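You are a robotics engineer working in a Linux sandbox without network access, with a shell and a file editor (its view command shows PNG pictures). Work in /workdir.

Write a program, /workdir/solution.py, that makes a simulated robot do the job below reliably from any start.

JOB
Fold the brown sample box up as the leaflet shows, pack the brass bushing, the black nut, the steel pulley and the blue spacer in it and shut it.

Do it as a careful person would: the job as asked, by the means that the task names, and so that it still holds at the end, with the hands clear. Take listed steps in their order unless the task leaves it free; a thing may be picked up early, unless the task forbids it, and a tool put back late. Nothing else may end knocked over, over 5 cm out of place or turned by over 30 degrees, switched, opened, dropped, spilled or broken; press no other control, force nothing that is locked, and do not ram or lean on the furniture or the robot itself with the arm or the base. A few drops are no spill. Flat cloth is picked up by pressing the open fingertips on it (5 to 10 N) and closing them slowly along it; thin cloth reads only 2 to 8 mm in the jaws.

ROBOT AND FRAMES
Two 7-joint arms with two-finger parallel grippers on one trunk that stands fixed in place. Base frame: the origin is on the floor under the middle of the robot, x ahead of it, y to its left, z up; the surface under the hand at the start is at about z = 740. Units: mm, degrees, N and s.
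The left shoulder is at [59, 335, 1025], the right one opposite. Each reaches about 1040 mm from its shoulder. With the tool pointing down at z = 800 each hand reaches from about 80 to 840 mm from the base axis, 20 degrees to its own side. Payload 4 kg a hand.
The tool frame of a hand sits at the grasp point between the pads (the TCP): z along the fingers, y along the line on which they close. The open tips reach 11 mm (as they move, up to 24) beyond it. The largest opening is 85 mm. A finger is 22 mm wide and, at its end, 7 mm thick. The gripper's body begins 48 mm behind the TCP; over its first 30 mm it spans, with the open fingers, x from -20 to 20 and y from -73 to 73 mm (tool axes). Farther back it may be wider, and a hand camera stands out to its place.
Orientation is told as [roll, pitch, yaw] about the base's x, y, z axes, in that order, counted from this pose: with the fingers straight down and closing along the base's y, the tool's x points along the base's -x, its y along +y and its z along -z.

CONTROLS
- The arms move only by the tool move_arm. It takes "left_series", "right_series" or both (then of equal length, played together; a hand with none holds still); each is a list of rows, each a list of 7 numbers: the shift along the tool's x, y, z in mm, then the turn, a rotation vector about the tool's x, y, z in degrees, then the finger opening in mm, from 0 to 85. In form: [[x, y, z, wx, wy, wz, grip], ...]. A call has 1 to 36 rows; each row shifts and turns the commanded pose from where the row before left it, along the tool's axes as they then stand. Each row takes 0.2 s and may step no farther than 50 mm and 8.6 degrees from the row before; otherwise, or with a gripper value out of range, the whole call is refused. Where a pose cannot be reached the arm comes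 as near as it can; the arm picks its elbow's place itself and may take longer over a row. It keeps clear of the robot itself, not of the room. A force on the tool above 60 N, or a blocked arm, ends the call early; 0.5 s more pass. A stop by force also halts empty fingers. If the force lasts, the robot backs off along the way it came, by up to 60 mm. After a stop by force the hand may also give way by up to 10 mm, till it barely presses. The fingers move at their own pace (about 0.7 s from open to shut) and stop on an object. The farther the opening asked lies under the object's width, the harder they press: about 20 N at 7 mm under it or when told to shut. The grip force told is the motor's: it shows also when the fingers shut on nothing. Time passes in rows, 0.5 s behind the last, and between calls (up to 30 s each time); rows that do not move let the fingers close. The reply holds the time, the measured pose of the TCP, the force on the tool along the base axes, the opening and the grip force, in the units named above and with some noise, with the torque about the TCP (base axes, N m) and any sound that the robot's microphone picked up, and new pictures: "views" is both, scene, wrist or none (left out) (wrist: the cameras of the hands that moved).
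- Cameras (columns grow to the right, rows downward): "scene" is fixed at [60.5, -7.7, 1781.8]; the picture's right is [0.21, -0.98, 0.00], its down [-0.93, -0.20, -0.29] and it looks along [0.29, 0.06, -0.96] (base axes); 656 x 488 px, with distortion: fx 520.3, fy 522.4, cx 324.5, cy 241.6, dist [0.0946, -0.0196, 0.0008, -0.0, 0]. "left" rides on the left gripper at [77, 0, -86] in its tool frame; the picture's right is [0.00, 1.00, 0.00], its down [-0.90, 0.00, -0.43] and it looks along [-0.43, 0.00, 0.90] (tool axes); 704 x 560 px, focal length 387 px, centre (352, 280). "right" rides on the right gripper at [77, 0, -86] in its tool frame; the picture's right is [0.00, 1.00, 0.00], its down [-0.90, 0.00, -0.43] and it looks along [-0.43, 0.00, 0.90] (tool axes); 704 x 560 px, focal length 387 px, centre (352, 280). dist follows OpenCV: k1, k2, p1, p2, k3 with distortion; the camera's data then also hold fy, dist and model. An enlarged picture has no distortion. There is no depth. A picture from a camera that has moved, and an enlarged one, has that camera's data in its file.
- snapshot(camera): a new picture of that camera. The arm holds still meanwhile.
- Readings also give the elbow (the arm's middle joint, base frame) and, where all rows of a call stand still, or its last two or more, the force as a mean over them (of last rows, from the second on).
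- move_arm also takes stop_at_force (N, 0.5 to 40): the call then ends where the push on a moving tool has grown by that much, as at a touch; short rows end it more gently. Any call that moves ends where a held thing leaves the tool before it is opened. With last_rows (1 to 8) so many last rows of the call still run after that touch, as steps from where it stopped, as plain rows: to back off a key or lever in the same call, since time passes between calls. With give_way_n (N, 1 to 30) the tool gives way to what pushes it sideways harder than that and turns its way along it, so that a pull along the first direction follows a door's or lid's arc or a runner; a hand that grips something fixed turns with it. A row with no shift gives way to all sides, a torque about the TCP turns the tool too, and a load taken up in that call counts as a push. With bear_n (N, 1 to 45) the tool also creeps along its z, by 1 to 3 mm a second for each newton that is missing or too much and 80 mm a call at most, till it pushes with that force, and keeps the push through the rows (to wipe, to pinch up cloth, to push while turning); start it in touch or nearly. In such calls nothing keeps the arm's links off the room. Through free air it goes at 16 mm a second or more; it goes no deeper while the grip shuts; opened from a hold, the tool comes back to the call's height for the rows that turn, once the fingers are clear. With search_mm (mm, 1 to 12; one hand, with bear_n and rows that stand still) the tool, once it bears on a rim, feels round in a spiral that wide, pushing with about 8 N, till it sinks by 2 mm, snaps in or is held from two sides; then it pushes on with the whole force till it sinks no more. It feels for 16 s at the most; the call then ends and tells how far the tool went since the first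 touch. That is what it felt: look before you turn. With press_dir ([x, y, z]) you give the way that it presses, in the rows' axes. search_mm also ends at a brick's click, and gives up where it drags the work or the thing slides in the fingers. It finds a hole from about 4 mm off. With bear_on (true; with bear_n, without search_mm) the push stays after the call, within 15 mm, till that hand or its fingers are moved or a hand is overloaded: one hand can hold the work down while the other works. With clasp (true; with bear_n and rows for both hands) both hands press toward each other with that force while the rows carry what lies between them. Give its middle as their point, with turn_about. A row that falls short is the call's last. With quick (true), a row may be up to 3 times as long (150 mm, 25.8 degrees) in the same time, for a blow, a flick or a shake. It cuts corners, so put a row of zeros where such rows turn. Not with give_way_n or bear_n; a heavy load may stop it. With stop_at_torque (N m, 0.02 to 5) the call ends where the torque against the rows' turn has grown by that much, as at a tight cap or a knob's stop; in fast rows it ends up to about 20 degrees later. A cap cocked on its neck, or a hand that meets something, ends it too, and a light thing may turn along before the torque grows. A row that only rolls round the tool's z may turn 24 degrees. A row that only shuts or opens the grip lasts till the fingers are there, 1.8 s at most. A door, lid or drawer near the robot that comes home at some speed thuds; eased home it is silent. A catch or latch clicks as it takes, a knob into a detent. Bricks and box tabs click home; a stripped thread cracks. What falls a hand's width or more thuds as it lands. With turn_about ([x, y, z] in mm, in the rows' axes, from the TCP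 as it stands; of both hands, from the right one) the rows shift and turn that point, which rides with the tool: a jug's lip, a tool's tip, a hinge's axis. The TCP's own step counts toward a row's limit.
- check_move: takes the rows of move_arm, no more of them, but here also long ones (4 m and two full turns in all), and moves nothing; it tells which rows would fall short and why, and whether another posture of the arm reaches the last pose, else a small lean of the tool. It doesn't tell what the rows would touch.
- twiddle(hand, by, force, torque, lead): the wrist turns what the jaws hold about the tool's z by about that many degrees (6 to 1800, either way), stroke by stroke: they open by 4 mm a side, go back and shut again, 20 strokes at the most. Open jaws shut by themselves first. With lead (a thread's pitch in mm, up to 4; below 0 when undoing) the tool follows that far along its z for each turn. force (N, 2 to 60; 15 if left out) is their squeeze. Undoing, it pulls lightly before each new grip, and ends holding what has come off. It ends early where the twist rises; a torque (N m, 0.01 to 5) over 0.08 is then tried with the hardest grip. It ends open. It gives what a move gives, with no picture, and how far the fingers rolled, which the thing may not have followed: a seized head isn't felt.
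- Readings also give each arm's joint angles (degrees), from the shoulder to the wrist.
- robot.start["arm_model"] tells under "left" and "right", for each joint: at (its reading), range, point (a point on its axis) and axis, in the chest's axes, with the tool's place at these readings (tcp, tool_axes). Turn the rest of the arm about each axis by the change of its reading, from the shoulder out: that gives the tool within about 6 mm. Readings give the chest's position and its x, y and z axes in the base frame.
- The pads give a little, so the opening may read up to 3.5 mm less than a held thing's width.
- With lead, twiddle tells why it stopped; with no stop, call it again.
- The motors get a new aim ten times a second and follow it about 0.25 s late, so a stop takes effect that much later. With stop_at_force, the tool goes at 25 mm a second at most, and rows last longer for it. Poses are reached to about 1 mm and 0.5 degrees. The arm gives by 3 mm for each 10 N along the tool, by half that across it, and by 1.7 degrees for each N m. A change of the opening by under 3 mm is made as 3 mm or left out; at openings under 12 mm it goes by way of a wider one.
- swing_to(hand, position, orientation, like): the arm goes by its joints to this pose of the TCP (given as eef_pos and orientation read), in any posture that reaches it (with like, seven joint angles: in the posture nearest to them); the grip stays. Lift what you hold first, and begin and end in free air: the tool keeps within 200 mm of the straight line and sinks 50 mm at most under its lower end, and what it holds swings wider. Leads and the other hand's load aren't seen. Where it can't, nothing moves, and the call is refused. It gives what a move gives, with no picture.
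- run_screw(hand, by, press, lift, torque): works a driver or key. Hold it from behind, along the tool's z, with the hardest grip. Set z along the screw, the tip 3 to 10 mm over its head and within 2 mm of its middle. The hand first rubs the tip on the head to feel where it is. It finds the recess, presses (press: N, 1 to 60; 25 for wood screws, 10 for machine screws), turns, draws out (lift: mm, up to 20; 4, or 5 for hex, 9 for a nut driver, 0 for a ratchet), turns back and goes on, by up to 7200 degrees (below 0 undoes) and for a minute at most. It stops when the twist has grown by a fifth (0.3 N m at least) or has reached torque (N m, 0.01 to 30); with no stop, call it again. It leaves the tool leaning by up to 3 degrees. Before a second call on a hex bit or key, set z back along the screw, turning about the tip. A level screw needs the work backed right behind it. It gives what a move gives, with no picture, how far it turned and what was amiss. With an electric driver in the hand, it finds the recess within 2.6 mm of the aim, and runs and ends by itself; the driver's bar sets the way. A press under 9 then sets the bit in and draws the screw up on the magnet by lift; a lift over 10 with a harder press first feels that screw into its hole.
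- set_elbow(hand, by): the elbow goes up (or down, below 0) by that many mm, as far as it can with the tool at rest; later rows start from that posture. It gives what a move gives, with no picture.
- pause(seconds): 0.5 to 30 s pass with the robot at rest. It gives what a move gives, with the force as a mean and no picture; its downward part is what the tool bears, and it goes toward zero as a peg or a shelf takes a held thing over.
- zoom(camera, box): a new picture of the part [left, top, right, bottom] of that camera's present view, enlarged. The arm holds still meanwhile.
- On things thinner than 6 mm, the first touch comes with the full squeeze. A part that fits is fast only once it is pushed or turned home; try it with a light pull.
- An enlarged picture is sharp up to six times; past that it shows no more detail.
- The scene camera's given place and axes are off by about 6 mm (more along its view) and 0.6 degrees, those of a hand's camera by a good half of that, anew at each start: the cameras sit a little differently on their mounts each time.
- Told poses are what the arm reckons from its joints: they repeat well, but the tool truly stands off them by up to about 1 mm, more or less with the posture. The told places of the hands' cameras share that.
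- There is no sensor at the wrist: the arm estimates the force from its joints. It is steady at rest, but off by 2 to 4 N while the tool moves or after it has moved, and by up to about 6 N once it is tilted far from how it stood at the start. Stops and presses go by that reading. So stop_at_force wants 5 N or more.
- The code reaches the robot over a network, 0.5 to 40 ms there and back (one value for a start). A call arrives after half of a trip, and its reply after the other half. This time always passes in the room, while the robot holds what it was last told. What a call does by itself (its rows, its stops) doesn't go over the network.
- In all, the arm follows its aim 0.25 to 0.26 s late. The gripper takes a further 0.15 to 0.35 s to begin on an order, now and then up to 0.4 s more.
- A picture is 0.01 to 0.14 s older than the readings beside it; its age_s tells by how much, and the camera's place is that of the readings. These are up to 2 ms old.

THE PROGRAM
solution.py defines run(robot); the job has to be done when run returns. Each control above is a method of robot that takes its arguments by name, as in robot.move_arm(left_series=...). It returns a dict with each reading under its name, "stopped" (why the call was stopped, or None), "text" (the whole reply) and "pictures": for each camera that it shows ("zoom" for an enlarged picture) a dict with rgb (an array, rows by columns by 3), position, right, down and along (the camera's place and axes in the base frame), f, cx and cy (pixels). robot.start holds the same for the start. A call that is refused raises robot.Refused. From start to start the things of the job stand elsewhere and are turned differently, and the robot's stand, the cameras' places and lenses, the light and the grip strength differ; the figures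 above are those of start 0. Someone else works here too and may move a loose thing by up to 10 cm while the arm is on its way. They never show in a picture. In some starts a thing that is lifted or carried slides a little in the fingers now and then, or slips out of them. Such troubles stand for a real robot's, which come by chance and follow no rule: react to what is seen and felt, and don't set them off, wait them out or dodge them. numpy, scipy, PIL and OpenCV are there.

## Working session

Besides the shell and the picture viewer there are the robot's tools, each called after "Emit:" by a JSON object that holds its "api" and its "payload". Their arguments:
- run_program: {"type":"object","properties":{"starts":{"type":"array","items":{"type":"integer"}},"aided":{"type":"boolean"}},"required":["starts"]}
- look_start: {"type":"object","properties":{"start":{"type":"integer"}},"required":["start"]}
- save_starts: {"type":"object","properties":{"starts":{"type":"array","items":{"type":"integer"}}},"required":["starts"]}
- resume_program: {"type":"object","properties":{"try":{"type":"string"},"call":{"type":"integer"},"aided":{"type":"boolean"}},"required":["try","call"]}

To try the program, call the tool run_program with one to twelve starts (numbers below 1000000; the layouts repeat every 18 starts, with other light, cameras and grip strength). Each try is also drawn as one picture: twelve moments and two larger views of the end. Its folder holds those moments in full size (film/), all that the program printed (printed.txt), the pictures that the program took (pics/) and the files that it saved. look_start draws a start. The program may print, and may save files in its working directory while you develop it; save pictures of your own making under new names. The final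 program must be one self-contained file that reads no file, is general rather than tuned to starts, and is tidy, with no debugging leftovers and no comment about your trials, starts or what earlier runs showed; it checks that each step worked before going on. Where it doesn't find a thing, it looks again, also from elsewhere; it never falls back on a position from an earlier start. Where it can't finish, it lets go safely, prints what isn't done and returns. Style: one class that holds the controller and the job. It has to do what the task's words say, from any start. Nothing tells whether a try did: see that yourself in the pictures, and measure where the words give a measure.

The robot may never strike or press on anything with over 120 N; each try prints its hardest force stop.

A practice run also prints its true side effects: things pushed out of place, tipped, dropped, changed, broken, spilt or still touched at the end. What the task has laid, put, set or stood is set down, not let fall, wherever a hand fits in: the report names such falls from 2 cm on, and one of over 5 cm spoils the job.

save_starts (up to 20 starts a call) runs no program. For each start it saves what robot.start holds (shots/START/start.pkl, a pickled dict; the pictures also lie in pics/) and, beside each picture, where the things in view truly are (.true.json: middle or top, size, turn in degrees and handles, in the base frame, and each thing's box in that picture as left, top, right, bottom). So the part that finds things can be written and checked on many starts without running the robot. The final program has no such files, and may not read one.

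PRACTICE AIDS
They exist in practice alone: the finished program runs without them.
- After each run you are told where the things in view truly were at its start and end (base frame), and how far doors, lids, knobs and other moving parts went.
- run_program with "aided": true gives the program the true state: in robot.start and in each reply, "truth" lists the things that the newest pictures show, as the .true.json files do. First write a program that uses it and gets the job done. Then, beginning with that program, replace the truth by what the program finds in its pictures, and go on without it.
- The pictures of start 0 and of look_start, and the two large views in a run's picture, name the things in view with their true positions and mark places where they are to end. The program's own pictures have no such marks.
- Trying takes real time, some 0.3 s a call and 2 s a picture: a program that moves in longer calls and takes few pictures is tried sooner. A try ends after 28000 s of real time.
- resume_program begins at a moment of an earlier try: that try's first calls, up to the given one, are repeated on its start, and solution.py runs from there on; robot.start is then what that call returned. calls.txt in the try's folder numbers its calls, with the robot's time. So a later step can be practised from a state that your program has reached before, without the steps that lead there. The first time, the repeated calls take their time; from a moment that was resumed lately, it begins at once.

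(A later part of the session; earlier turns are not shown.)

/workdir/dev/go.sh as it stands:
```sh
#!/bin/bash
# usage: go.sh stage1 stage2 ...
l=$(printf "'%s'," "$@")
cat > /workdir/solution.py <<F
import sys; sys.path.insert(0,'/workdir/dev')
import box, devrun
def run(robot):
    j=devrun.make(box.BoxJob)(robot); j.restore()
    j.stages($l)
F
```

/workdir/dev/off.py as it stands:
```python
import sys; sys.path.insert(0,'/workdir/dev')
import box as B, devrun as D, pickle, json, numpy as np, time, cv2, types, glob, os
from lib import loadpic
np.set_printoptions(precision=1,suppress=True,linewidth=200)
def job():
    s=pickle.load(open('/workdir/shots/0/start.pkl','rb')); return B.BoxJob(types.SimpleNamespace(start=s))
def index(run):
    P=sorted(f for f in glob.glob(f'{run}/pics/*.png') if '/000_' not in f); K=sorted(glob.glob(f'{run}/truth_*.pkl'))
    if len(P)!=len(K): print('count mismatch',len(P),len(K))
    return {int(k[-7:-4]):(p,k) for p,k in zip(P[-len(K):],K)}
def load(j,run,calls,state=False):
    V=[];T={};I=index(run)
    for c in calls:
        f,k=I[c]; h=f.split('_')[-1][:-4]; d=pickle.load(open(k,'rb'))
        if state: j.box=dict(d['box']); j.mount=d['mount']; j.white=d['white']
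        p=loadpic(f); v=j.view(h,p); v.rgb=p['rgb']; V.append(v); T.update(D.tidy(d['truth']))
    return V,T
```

Emit:
{"api": "resume_program", "payload": {"try": "054_start3", "call": 348, "aided": true}}

```text
start 3: the program ran to its end; ended at 999 s after 115 calls; force stops 0; side effects: none; picture: runs/055_start3/film.png
truly, at the start (base frame, mm): brown sample box middle [385.0, 141.0, 741.0], turned 5.0 degrees; brass bushing middle [518.0, 502.0, 750.0], turned -176.0 degrees; brown sample box inside top [385.0, 143.0, 743.0], turned 5.0 degrees; black nut middle [575.0, 376.0, 748.0], turned -138.0 degrees; steel pulley middle [382.0, -255.0, 749.0], turned 53.0 degrees; blue spacer middle [620.0, 88.0, 749.0], turned -141.0 degrees; brown sample box inner wall middle [397.0, -14.0, 741.0], turned to 0.0 degrees (shut 90.0, open 0.0); brown sample box wall top middle [395.0, 13.0, 741.0], turned to -0.0 degrees (shut 90.0, open 0.0); brown sample box right front ear middle [498.0, 47.0, 741.0], turned to -0.0 degrees (shut 90.0, open 0.0); brown sample box front wall middle [393.0, 40.0, 741.0], turned to -0.0 degrees (shut 90.0, open 0.0); brown sample box right lid wing middle [464.0, 347.0, 741.0], turned to 0.0 degrees (shut 90.0, open 0.0); brown sample box lid flap middle [362.0, 427.0, 741.0], turned to 0.0 degrees (shut 90.0, open 0.0); brown sample box lid middle [369.0, 336.0, 741.0], turned to 0.0 degrees (shut 90.0, open 0.0); brown sample box left front ear middle [288.0, 30.0, 741.0], turned to -0.0 degrees (shut 90.0, open 0.0); brown sample box right back ear middle [482.0, 249.0, 741.0], turned to 0.0 degrees (shut 90.0, open 0.0); brown sample box right side middle [490.0, 149.0, 741.0], turned to -0.0 degrees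 (shut 90.0, open 0.0)
truly, at the end (base frame, mm): brown sample box middle [452.0, -20.0, 741.0], turned -1.0 degrees; brass bushing middle [518.0, 502.0, 750.0], turned -176.0 degrees; brown sample box inside top [452.0, -18.0, 743.0], turned -1.0 degrees; black nut middle [575.0, 376.0, 748.0], turned -138.0 degrees; steel pulley middle [380.0, -324.0, 749.0], turned 52.0 degrees; blue spacer middle [641.0, -68.0, 749.0], turned -141.0 degrees; brown sample box lid flap middle [455.0, 183.0, 890.0], turned to 82.0 degrees (shut 90.0, open 0.0); brown sample box left lid wing middle [378.0, 134.0, 840.0], turned to 92.9 degrees (shut 90.0, open 0.0); brown sample box lid middle [454.0, 143.0, 824.0], turned to -0.1 degrees (shut 90.0, open 0.0); brown sample box wall top middle [451.0, -93.0, 790.0], turned to 87.2 degrees (shut 90.0, open 0.0); brown sample box right lid wing middle [530.0, 132.0, 840.0], turned to 94.0 degrees (shut 90.0, open 0.0); brown sample box left front ear middle [399.0, -92.0, 766.0], turned to 89.6 degrees (shut 90.0, open 0.0); brown sample box front wall middle [451.0, -97.0, 766.0], turned to 89.4 degrees (shut 90.0, open 0.0); brown sample box inner wall middle [451.0, -89.0, 766.0], turned to 91.9 degrees (shut 90.0, open 0.0); brown sample box right front ear middle [503.0, -94.0, 766.0], turned to 89.6 degrees (shut 90.0, open 0.0); brown sample box left side middle [370.0, -19.0, 766.0], turned to 89.2 degrees (shut 90.0, open 0.0)
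truly, parts that move: brown sample box inner wall turns from 90 (shut) to 0 (open) degrees: 0 at the start, 0 to 110.2 on the way, 91.9 at the end; brown sample box wall top turns from 90 (shut) to 0 (open) degrees: -0 at the start, -0 to 98.4 on the way, 87.2 at the end; brown sample box right front ear turns from 90 (shut) to 0 (open) degrees: -0 at the start, -0 to 93.2 on the way, 89.6 at the end; brown sample box front wall turns from 90 (shut) to 0 (open) degrees: -0 at the start, -0 to 90.6 on the way, 89.4 at the end; brown sample box right lid wing turns from 90 (shut) to 0 (open) degrees: 0 at the start, 0 to 159.6 on the way, 94 at the end; brown sample box lid flap turns from 90 (shut) to 0 (open) degrees: 0 at the start, 0 to 139.1 on the way, 82 at the end; brown sample box lid turns from 90 (shut) to 0 (open) degrees: 0 at the start, -0.2 to 1.7 on the way, -0.1 at the end; brown sample box left front ear turns from 90 (shut) to 0 (open) degrees: -0 at the start, -0 to 93.7 on the way, 89.6 at the end
== folding the back wall @348 t=673
354 press 16.1 tip -2.2: err[-0.1  2.4  0.1] l[-5  6 29]
355 confirm 1.00 0.3: err[-0.1  2.6 -0. ] l[-5  6 29]
359 given -1.7: err[-1.  -0.8  0.1] l[-4  8 32] r[ -2 -23  10]
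362 lifted 5.9: bw=44 err[-2.  -0.9 -0. ] tilt44 l[-4  8 31] r[ -2 -10   9]
367 folded: bw=91 lbe=110 rbe=110 lid=2 err[-2.  -0.9 -0. ] tilt92 l[-3 10 30] r[ 0 -7  4]
374 seen 0.98 bw:43/nan: lid=-0  
== folding the far wing @374 t=755
381 press 24.1 tip -1.6: bw=43 lbe=92 rbe=90 err[-0.2  1.3 -0.1] tilt43 r[ -9 -10  37]
382 confirm 0.99 0.2: err[-0.2  1.5 -0.1] tilt43 r[ -9 -10  37]
386 given -0.2: rw=4 err[-0.2  1.3 -0.1] tilt43 l[18 -3 -2] r[ -9 -10  37]
388 lifted 4.2: rw=50 err[-0.2  1.3 -0.1] tilt43 l[12 -1  4] r[ -9 -10  37]
393 folded: rw=160 err[-0.2  1.3 -0.1] tilt43 r[-8 -9 36]
400 seen 0.99 fw:94/nan:  
== folding the near wing @400 t=828
406 press 20.3 tip -2.3: rw=94 err[-0.7  2.4 -0.1] tilt43 l[-6  0 38]
407 confirm 0.97 0.7: err[-0.6  2.4 -0.3] tilt43 l[-6  0 38]
411 given 0.9: err[0.1 2.4 0.4] tilt43 l[-5  0 36] r[-15  -1   7]
413 lifted 3.1: lw=41 err[-2.7  2.4 -0.1] tilt42 l[-3  0 36] r[-15  -3   6]
418 folded: lw=158 err[-3.7  2.4 -0.1] tilt42 l[-3  0 36]
425 seen 0.99 nw:94/93: lw=93  
== folding the flap @425 t=898
432 press 24.4 tip -1.8: err[-0.8  2.1 -0.1] tilt42 r[ -8 -14  36]
433 confirm 0.97 0.1: err[-0.8  2.  -0.1] tilt42 r[ -8 -14  36]
437 given 2.2: err[-0.8  1.1 -0.1] tilt42 l[ 1 16  6] r[ -8 -12  36]
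439 lifted 15.6: flap=67 err[-0.8  2.1 -0.1] tilt42 r[ -8 -12  35]
444 folded: flap=139 err[-0.8  1.1 -0.1] tilt42 l[0 5 3] r[ -8 -12  35]
451 seen 0.99 flap:83/82: flap=82  
== lowering the tray @451 t=976
455 confirm 1.00 0.3: err[ 0.3  3.  -0.3] tilt42 
458 lowered: bw=46 err[-0.8 -4.8 -0.2] 
463 seen 0.95 bw:45/44 lid:-2/-0: bw=44 err[0.3 2.3 0.1] 
== end @463 t=999
real 482
```

```bash
cd /workdir
dev/go.sh pack_parts shut_lid; cat solution.py
```

```text
import sys; sys.path.insert(0,'/workdir/dev')
import box, devrun
def run(robot):
    j=devrun.make(box.BoxJob)(robot); j.restore()
    j.stages('pack_parts','shut_lid',)
```

View /workdir/runs/055_start3/film.png

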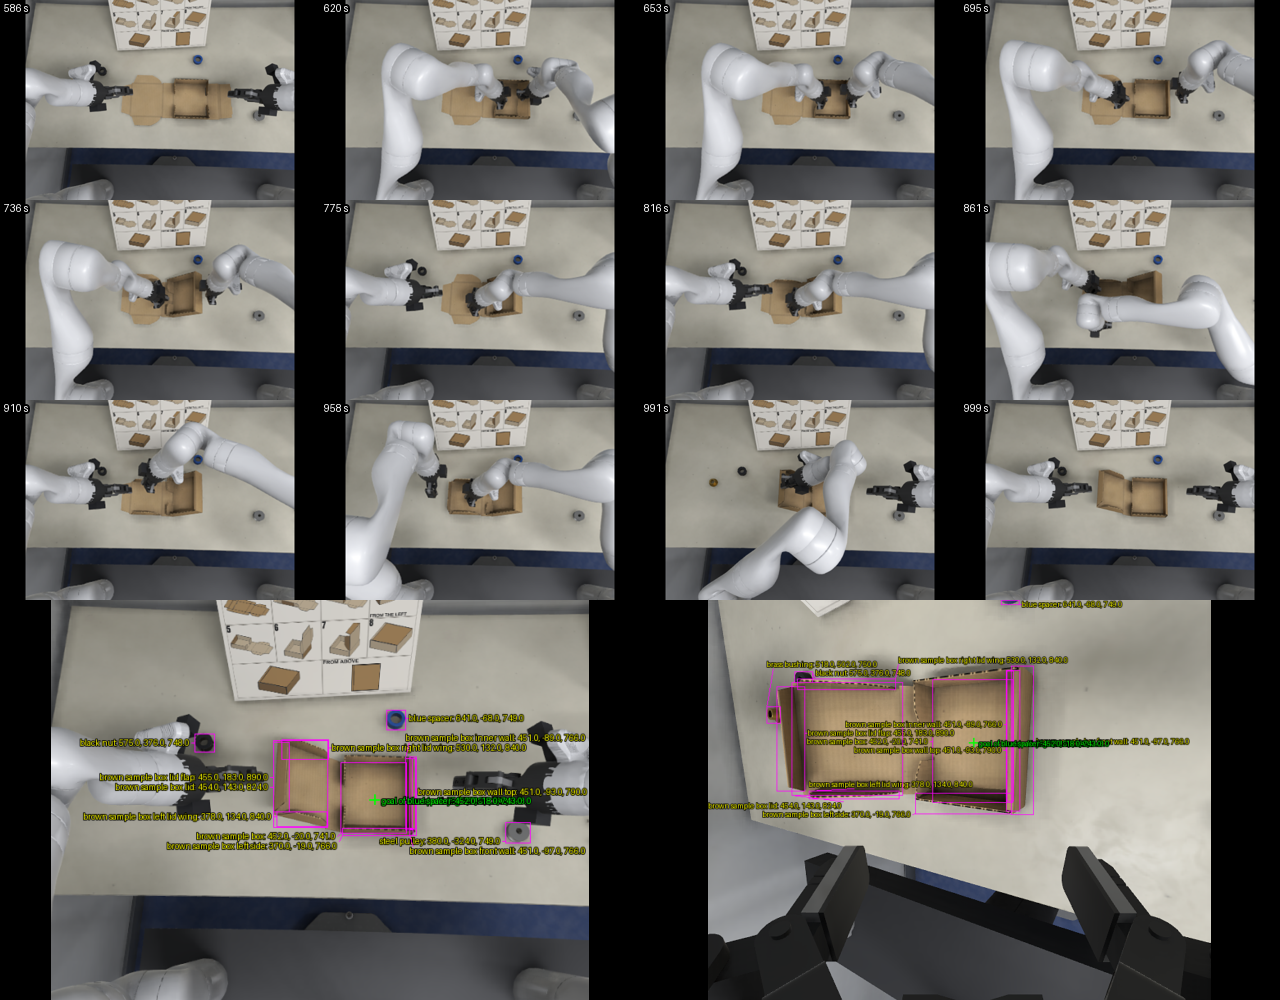

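Emit:
{"api": "resume_program", "payload": {"try": "055_start3", "call": 463, "aided": true}}

```text
start 3: the program ran to its end; ended at 1201 s after 117 calls; force stops 0; side effects: none; picture: runs/056_start3/film.png
truly, at the start (base frame, mm): brown sample box middle [385.0, 141.0, 741.0], turned 5.0 degrees; brass bushing middle [518.0, 502.0, 750.0], turned -176.0 degrees; brown sample box inside top [385.0, 143.0, 743.0], turned 5.0 degrees; black nut middle [575.0, 376.0, 748.0], turned -138.0 degrees; steel pulley middle [382.0, -255.0, 749.0], turned 53.0 degrees; blue spacer middle [620.0, 88.0, 749.0], turned -141.0 degrees; brown sample box inner wall middle [397.0, -14.0, 741.0], turned to 0.0 degrees (shut 90.0, open 0.0); brown sample box wall top middle [395.0, 13.0, 741.0], turned to -0.0 degrees (shut 90.0, open 0.0); brown sample box right front ear middle [498.0, 47.0, 741.0], turned to -0.0 degrees (shut 90.0, open 0.0); brown sample box front wall middle [393.0, 40.0, 741.0], turned to -0.0 degrees (shut 90.0, open 0.0); brown sample box right lid wing middle [464.0, 347.0, 741.0], turned to 0.0 degrees (shut 90.0, open 0.0); brown sample box lid flap middle [362.0, 427.0, 741.0], turned to 0.0 degrees (shut 90.0, open 0.0); brown sample box lid middle [369.0, 336.0, 741.0], turned to 0.0 degrees (shut 90.0, open 0.0); brown sample box left front ear middle [288.0, 30.0, 741.0], turned to -0.0 degrees (shut 90.0, open 0.0); brown sample box right back ear middle [482.0, 249.0, 741.0], turned to 0.0 degrees (shut 90.0, open 0.0); brown sample box right side middle [490.0, 149.0, 741.0], turned to -0.0 degrees (shut 90.0, open 0.0)
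truly, at the end (base frame, mm): brown sample box wall top middle [451.0, -93.0, 790.0], turned to 87.3 degrees (shut 90.0, open 0.0); brown sample box lid flap middle [452.0, -85.0, 775.0], turned to 88.5 degrees (shut 90.0, open 0.0); brown sample box front wall middle [451.0, -97.0, 766.0], turned to 89.4 degrees (shut 90.0, open 0.0); brown sample box inner wall middle [452.0, -90.0, 766.0], turned to 91.8 degrees (shut 90.0, open 0.0); brown sample box lid middle [453.0, -13.0, 792.0], turned to 90.7 degrees (shut 90.0, open 0.0); brown sample box left lid wing middle [376.0, -15.0, 774.0], turned to 92.8 degrees (shut 90.0, open 0.0); brown sample box left side middle [371.0, -19.0, 766.0], turned to 89.4 degrees (shut 90.0, open 0.0); brown sample box right lid wing middle [528.0, -17.0, 774.0], turned to 94.0 degrees (shut 90.0, open 0.0); brown sample box right side middle [534.0, -21.0, 766.0], turned to 89.9 degrees (shut 90.0, open 0.0); brown sample box back wall middle [453.0, 58.0, 766.0], turned to 87.2 degrees (shut 90.0, open 0.0); blue hose plug middle [408.0, -499.0, 748.0], turned -180.0 degrees; black hose plug middle [364.0, -499.0, 748.0], turned -180.0 degrees; green hose plug middle [452.0, -499.0, 748.0], turned -180.0 degrees; red hose plug middle [320.0, -499.0, 748.0], turned -180.0 degrees
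truly, parts that move: brown sample box inner wall turns from 90 (shut) to 0 (open) degrees: 0 at the start, 0 to 91.9 on the way, 91.8 at the end; brown sample box wall top turns from 90 (shut) to 0 (open) degrees: -0 at the start, -0 to 87.4 on the way, 87.3 at the end; brown sample box right front ear turns from 90 (shut) to 0 (open) degrees: -0 at the start, -0 to 90.9 on the way, 89.6 at the end; brown sample box front wall turns from 90 (shut) to 0 (open) degrees: -0 at the start, -0 to 90.6 on the way, 89.4 at the end; brown sample box right lid wing turns from 90 (shut) to 0 (open) degrees: 0 at the start, 0 to 159.6 on the way, 94 at the end; brown sample box lid flap turns from 90 (shut) to 0 (open) degrees: 0 at the start, 0 to 139.1 on the way, 88.5 at the end; brown sample box lid turns from 90 (shut) to 0 (open) degrees: 0 at the start, -0.2 to 91.4 on the way, 90.7 at the end; brown sample box left front ear turns from 90 (shut) to 0 (open) degrees: -0 at the start, -0 to 90.9 on the way, 89.6 at the end
== packing the brass bushing @463 t=999
467   part hing 1.06 [1. 0.]
469   part hing 0.89 [ 1.5 -1. ]
473 width 25.9: err[0.3 2.3 0.1] 
476 confirm 1.00 0.6: err[ 0.3  2.3 -0.1] 
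478 down 7.9: err[0.3 2.3 0.1] 
482   part hing 0.65 [3.2 0.8]
486 seen 0.97 : err[0.2 2.3 0. ] 
== packing the black nut @486 t=1036
490   part  nut 1.05 [-0.5  0. ]
492   part  nut 0.99 [ 0. -1.]
496 width 39.2: err[0.2 2.3 0.1] 
498 confirm 1.00 0.7: err[ 0.3  2.3 -0.2] 
500 down 6.5: err[0.2 2.3 0. ] 
504   part  nut 0.72 [-1.9  0.6]
508 seen 0.96 : err[ 0.3  2.2 -0. ] 
== packing the steel pulley @508 t=1072
512   part lley 0.72 [1. 1.]
514   part lley 0.67 [1.5 1.5]
518 width 43.7: err[0.2 2.1 0.3] 
520 confirm 0.97 0.6: err[-0.2  2.3  0.1] 
522 down 6.0: err[0.2 2.3 0. ] 
526   part lley 0.77 [-1.2  0.3]
530 seen 0.95 : err[0.4 1.9 0.1] 
== packing the blue spacer @530 t=1105
534   part acer 1.01 [0. 1.]
536   part acer 0.97 [0.5 1.5]
540 width 41.1: err[0.4 1.8 0.3] 
542 confirm 0.97 0.7: lbe=89 err[0.1 1.7 0.2] 
544 down 6.1: err[0.4 2.  0.1] 
548   part acer 1.16 [-1.1  0.3]
552 seen 0.96 : err[0.3 2.2 0. ] 
== shutting the lid @552 t=1137
558 press 7.4 tip -1.0: err[0.2 2.2 0.1] r[-3  1 13]
559 confirm 0.97 0.6: err[-0.   2.3  0.2] r[-3  1 13]
568 guided: flap=98 lid=63 bw=90 err[0.5 2.  0.1] 
573 pressed: lid=91 flap=89 err[0.5 2.4 0. ] 
580 seen 1.00 lid:88/91 bw:88/87: bw=87 err[ 0.5  2.3 -0. ] 
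== end @580 t=1200
real 327
```

View /workdir/runs/056_start3/film.png

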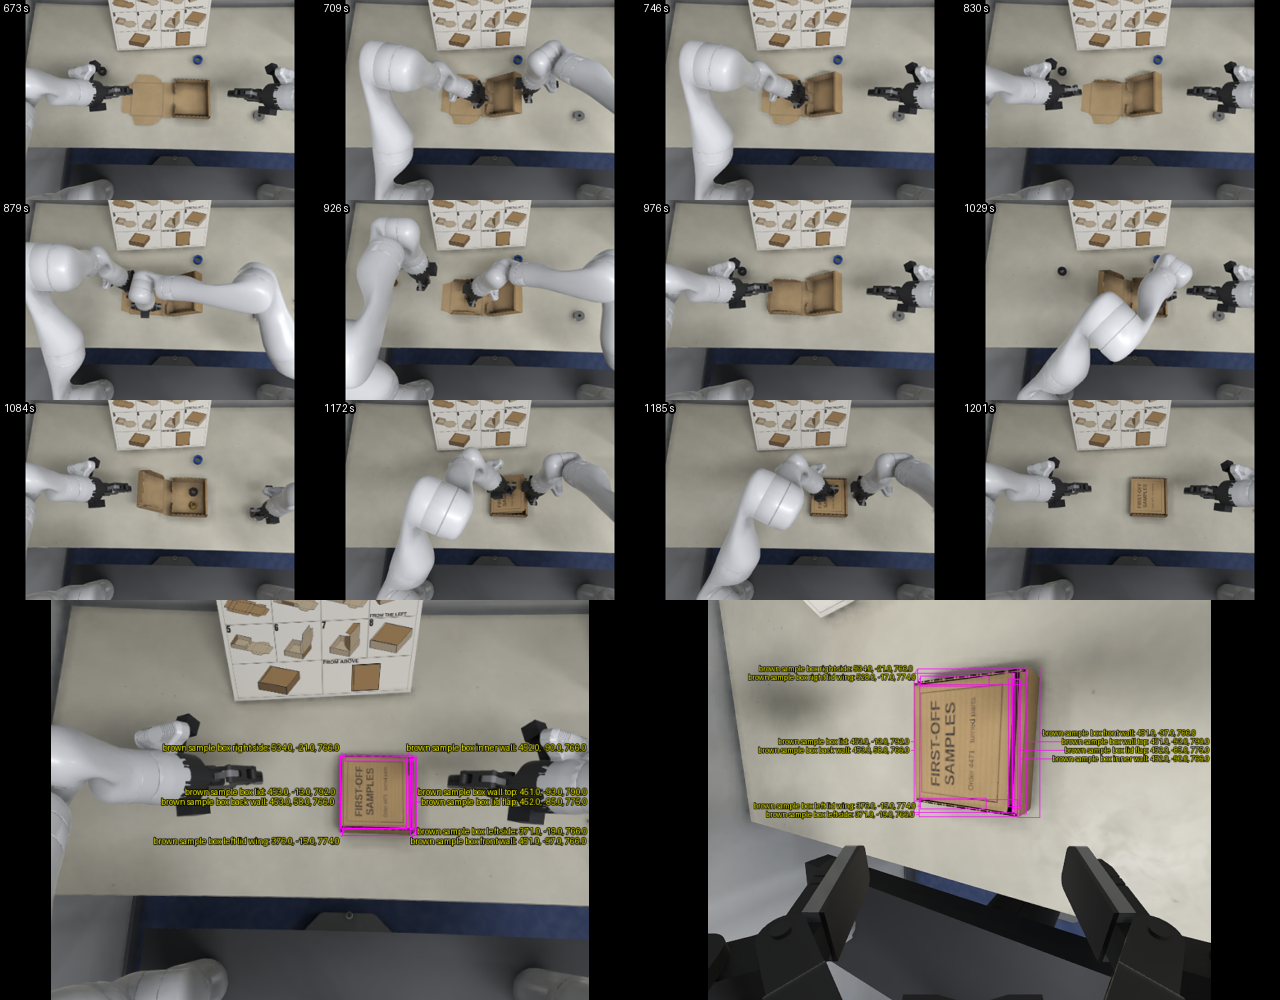

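```bash
cd /workdir
cp dev/box.py dev/box_v1.py; nproc; ls runs/056*/pics | tr '\n' ' '
```

```text
2
524_right.json 524_right.png 528_left.json 528_left.png 530_left.json 530_left.png 537_right.json 537_right.png 544_left.json 544_left.png 547_left.json 547_left.png 548_right.json 548_right.png 552_left.json 552_left.png 554_left.json 554_left.png 560_right.json 560_right.png 566_left.json 566_left.png 569_left.json 569_left.png 570_right.json 570_right.png 574_right.json 574_right.png 576_right.json 576_right.png 583_left.json 583_left.png 589_right.json 589_right.png 592_left.json 592_left.png 593_right.json 593_right.png 597_right.json 597_right.png 599_right.json 599_right.png 605_left.json 605_left.png 611_right.json 611_right.png 614_left.json 614_left.png 615_right.json 615_right.png 623_left.json 623_left.png 632_scene.json 632_scene.png 637_scene.json 637_scene.png 643_left.json 643_left.png 644_right.json 644_right.png 
```

```bash
cd /workdir; python - <<'E'
import json,glob,numpy as np
names={}
for i in range(18):
    T={}
    for f in glob.glob(f'shots/{i}/pics/*.true.json'):
        for t in json.load(open(f))['things']: T[t['name']]=t
    for k,t in T.items():
        if 'sample box' not in k: names.setdefault(k,[]).append(t)
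    b=T['brown sample box']
    print(i,'box',np.round(b['centre'][:2]).astype(int),int(b['yaw']),*[f"{n[-4:]}{np.round(T[n]['centre'][:2]).astype(int)}" for n in('brass bushing','black nut','steel pulley','blue spacer') if n in T])
for k,v in names.items(): print(k,len(v),{a:b for a,b in v[0].items() if a not in('name','box')})
E
cat dev/t6.py; grep -n "self.note\|self.peek\|self.mark\|self.compare\|part_note\|last_score" dev/box.py | wc -l
```

```text
0 box [398  67] 153 hing[356 457]  nut[428 307] lley[ 579 -226] acer[ 393 -310]
1 box [494 105] -177 hing[532 311]  nut[417 313] lley[ 374 -336] acer[ 512 -312]
2 box [401 -33] 172 hing[296 250]  nut[458 258] lley[ 514 -327] acer[ 470 -452]
3 box [385 141] 5 hing[518 502]  nut[575 376] lley[ 382 -255] acer[620  88]
4 box [392  86] -158 hing[513 325]  nut[653 338] lley[ 331 -243] acer[ 578 -343]
5 box [501  57] -144 hing[489 419]  nut[564 343] lley[ 558 -265] acer[ 637 -320]
6 box [369  33] 159 hing[355 335]  nut[504 312] lley[564 -93] acer[ 462 -271]
7 box [492  53] 176 hing[339 261]  nut[549 292] lley[ 474 -336] acer[ 635 -339]
8 box [383 -41] 168 hing[578 299]  nut[385 273] lley[ 467 -482] acer[ 349 -436]
9 box [495  18] 49 hing[448 400]  nut[613 204] lley[ 462 -340] acer[ 394 -164]
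10 box [541  52] -173 hing[525 303]  nut[615 303] lley[ 457 -292] acer[ 495 -366]
11 box [490 133] 162 hing[351 317]  nut[551 367] lley[ 437 -312] acer[ 580 -280]
12 box [414  45] -178 hing[615 244]  nut[607 132] lley[ 294 -296] acer[ 400 -359]
13 box [380 199] -178 hing[550 431]  nut[462 398] lley[ 243 -234] acer[ 453 -282]
14 box [499 -65] 17 hing[579 277]  nut[429 333] lley[ 613 -265] acer[ 750 -359]
15 box [482  12] -179 hing[529 275]  nut[406 284] lley[ 311 -339] acer[ 532 -352]
16 box [ 407 -123] -144 hing[519 238]  nut[451 287] lley[ 512 -468] acer[ 324 -360]
17 box [509 -28] -5 hing[431 341]  nut[720 322] lley[ 591 -392] acer[ 752 -218]
brass bushing 18 {'centre': [356.0, 457.0, 750.0], 'size': [38.0, 38.0, 20.0], 'yaw': 89.0, 'tilt': 0, 'foot_top_z': [740.0, 760.0]}
black nut 18 {'centre': [428.0, 307.0, 748.0], 'size': [40.0, 40.0, 17.0], 'yaw': 138.0, 'tilt': 0, 'foot_top_z': [740.0, 757.0]}
steel pulley 18 {'centre': [579.0, -226.0, 749.0], 'size': [44.0, 44.0, 18.0], 'yaw': 157.0, 'tilt': 0, 'foot_top_z': [740.0, 758.0]}
blue spacer 18 {'centre': [393.0, -310.0, 749.0], 'size': [42.0, 42.0, 18.0], 'yaw': 96.0, 'tilt': 0, 'foot_top_z': [740.0, 758.0]}
leaflet 4 {'centre': [690.0, 98.0, 873.0], 'size': [420.0, 193.0, 265.0], 'yaw': -92.0, 'tilt': 0, 'foot_top_z': [740.0, 1005.0]}
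from off import *
lo=[];hi=[]
for i in map(int,sys.argv[1:]):
    s=pickle.load(open(f'/workdir/shots/{i}/start.pkl','rb')); j=B.BoxJob(types.SimpleNamespace(start=s)); T={}
    for c in('scene','left','right'): T.update(D.tidy(json.load(open(f'/workdir/shots/{i}/pics/000_{c}.true.json'))['things']))
    V=[j.view(h,s['pictures'][h]) for h in B.HANDS]
    F=j.find_parts(V)
    for n in B.PARTS:
        if n in F and n in T and np.linalg.norm(F[n]-T[n]['centre'][:2])<12: lo.append(j.last_score[n])
        else: hi.append((j.last_score[n],i,n[-4:]))
print(np.sort(lo)[:8]*100,sorted(hi)[::-1][:8])
20
```

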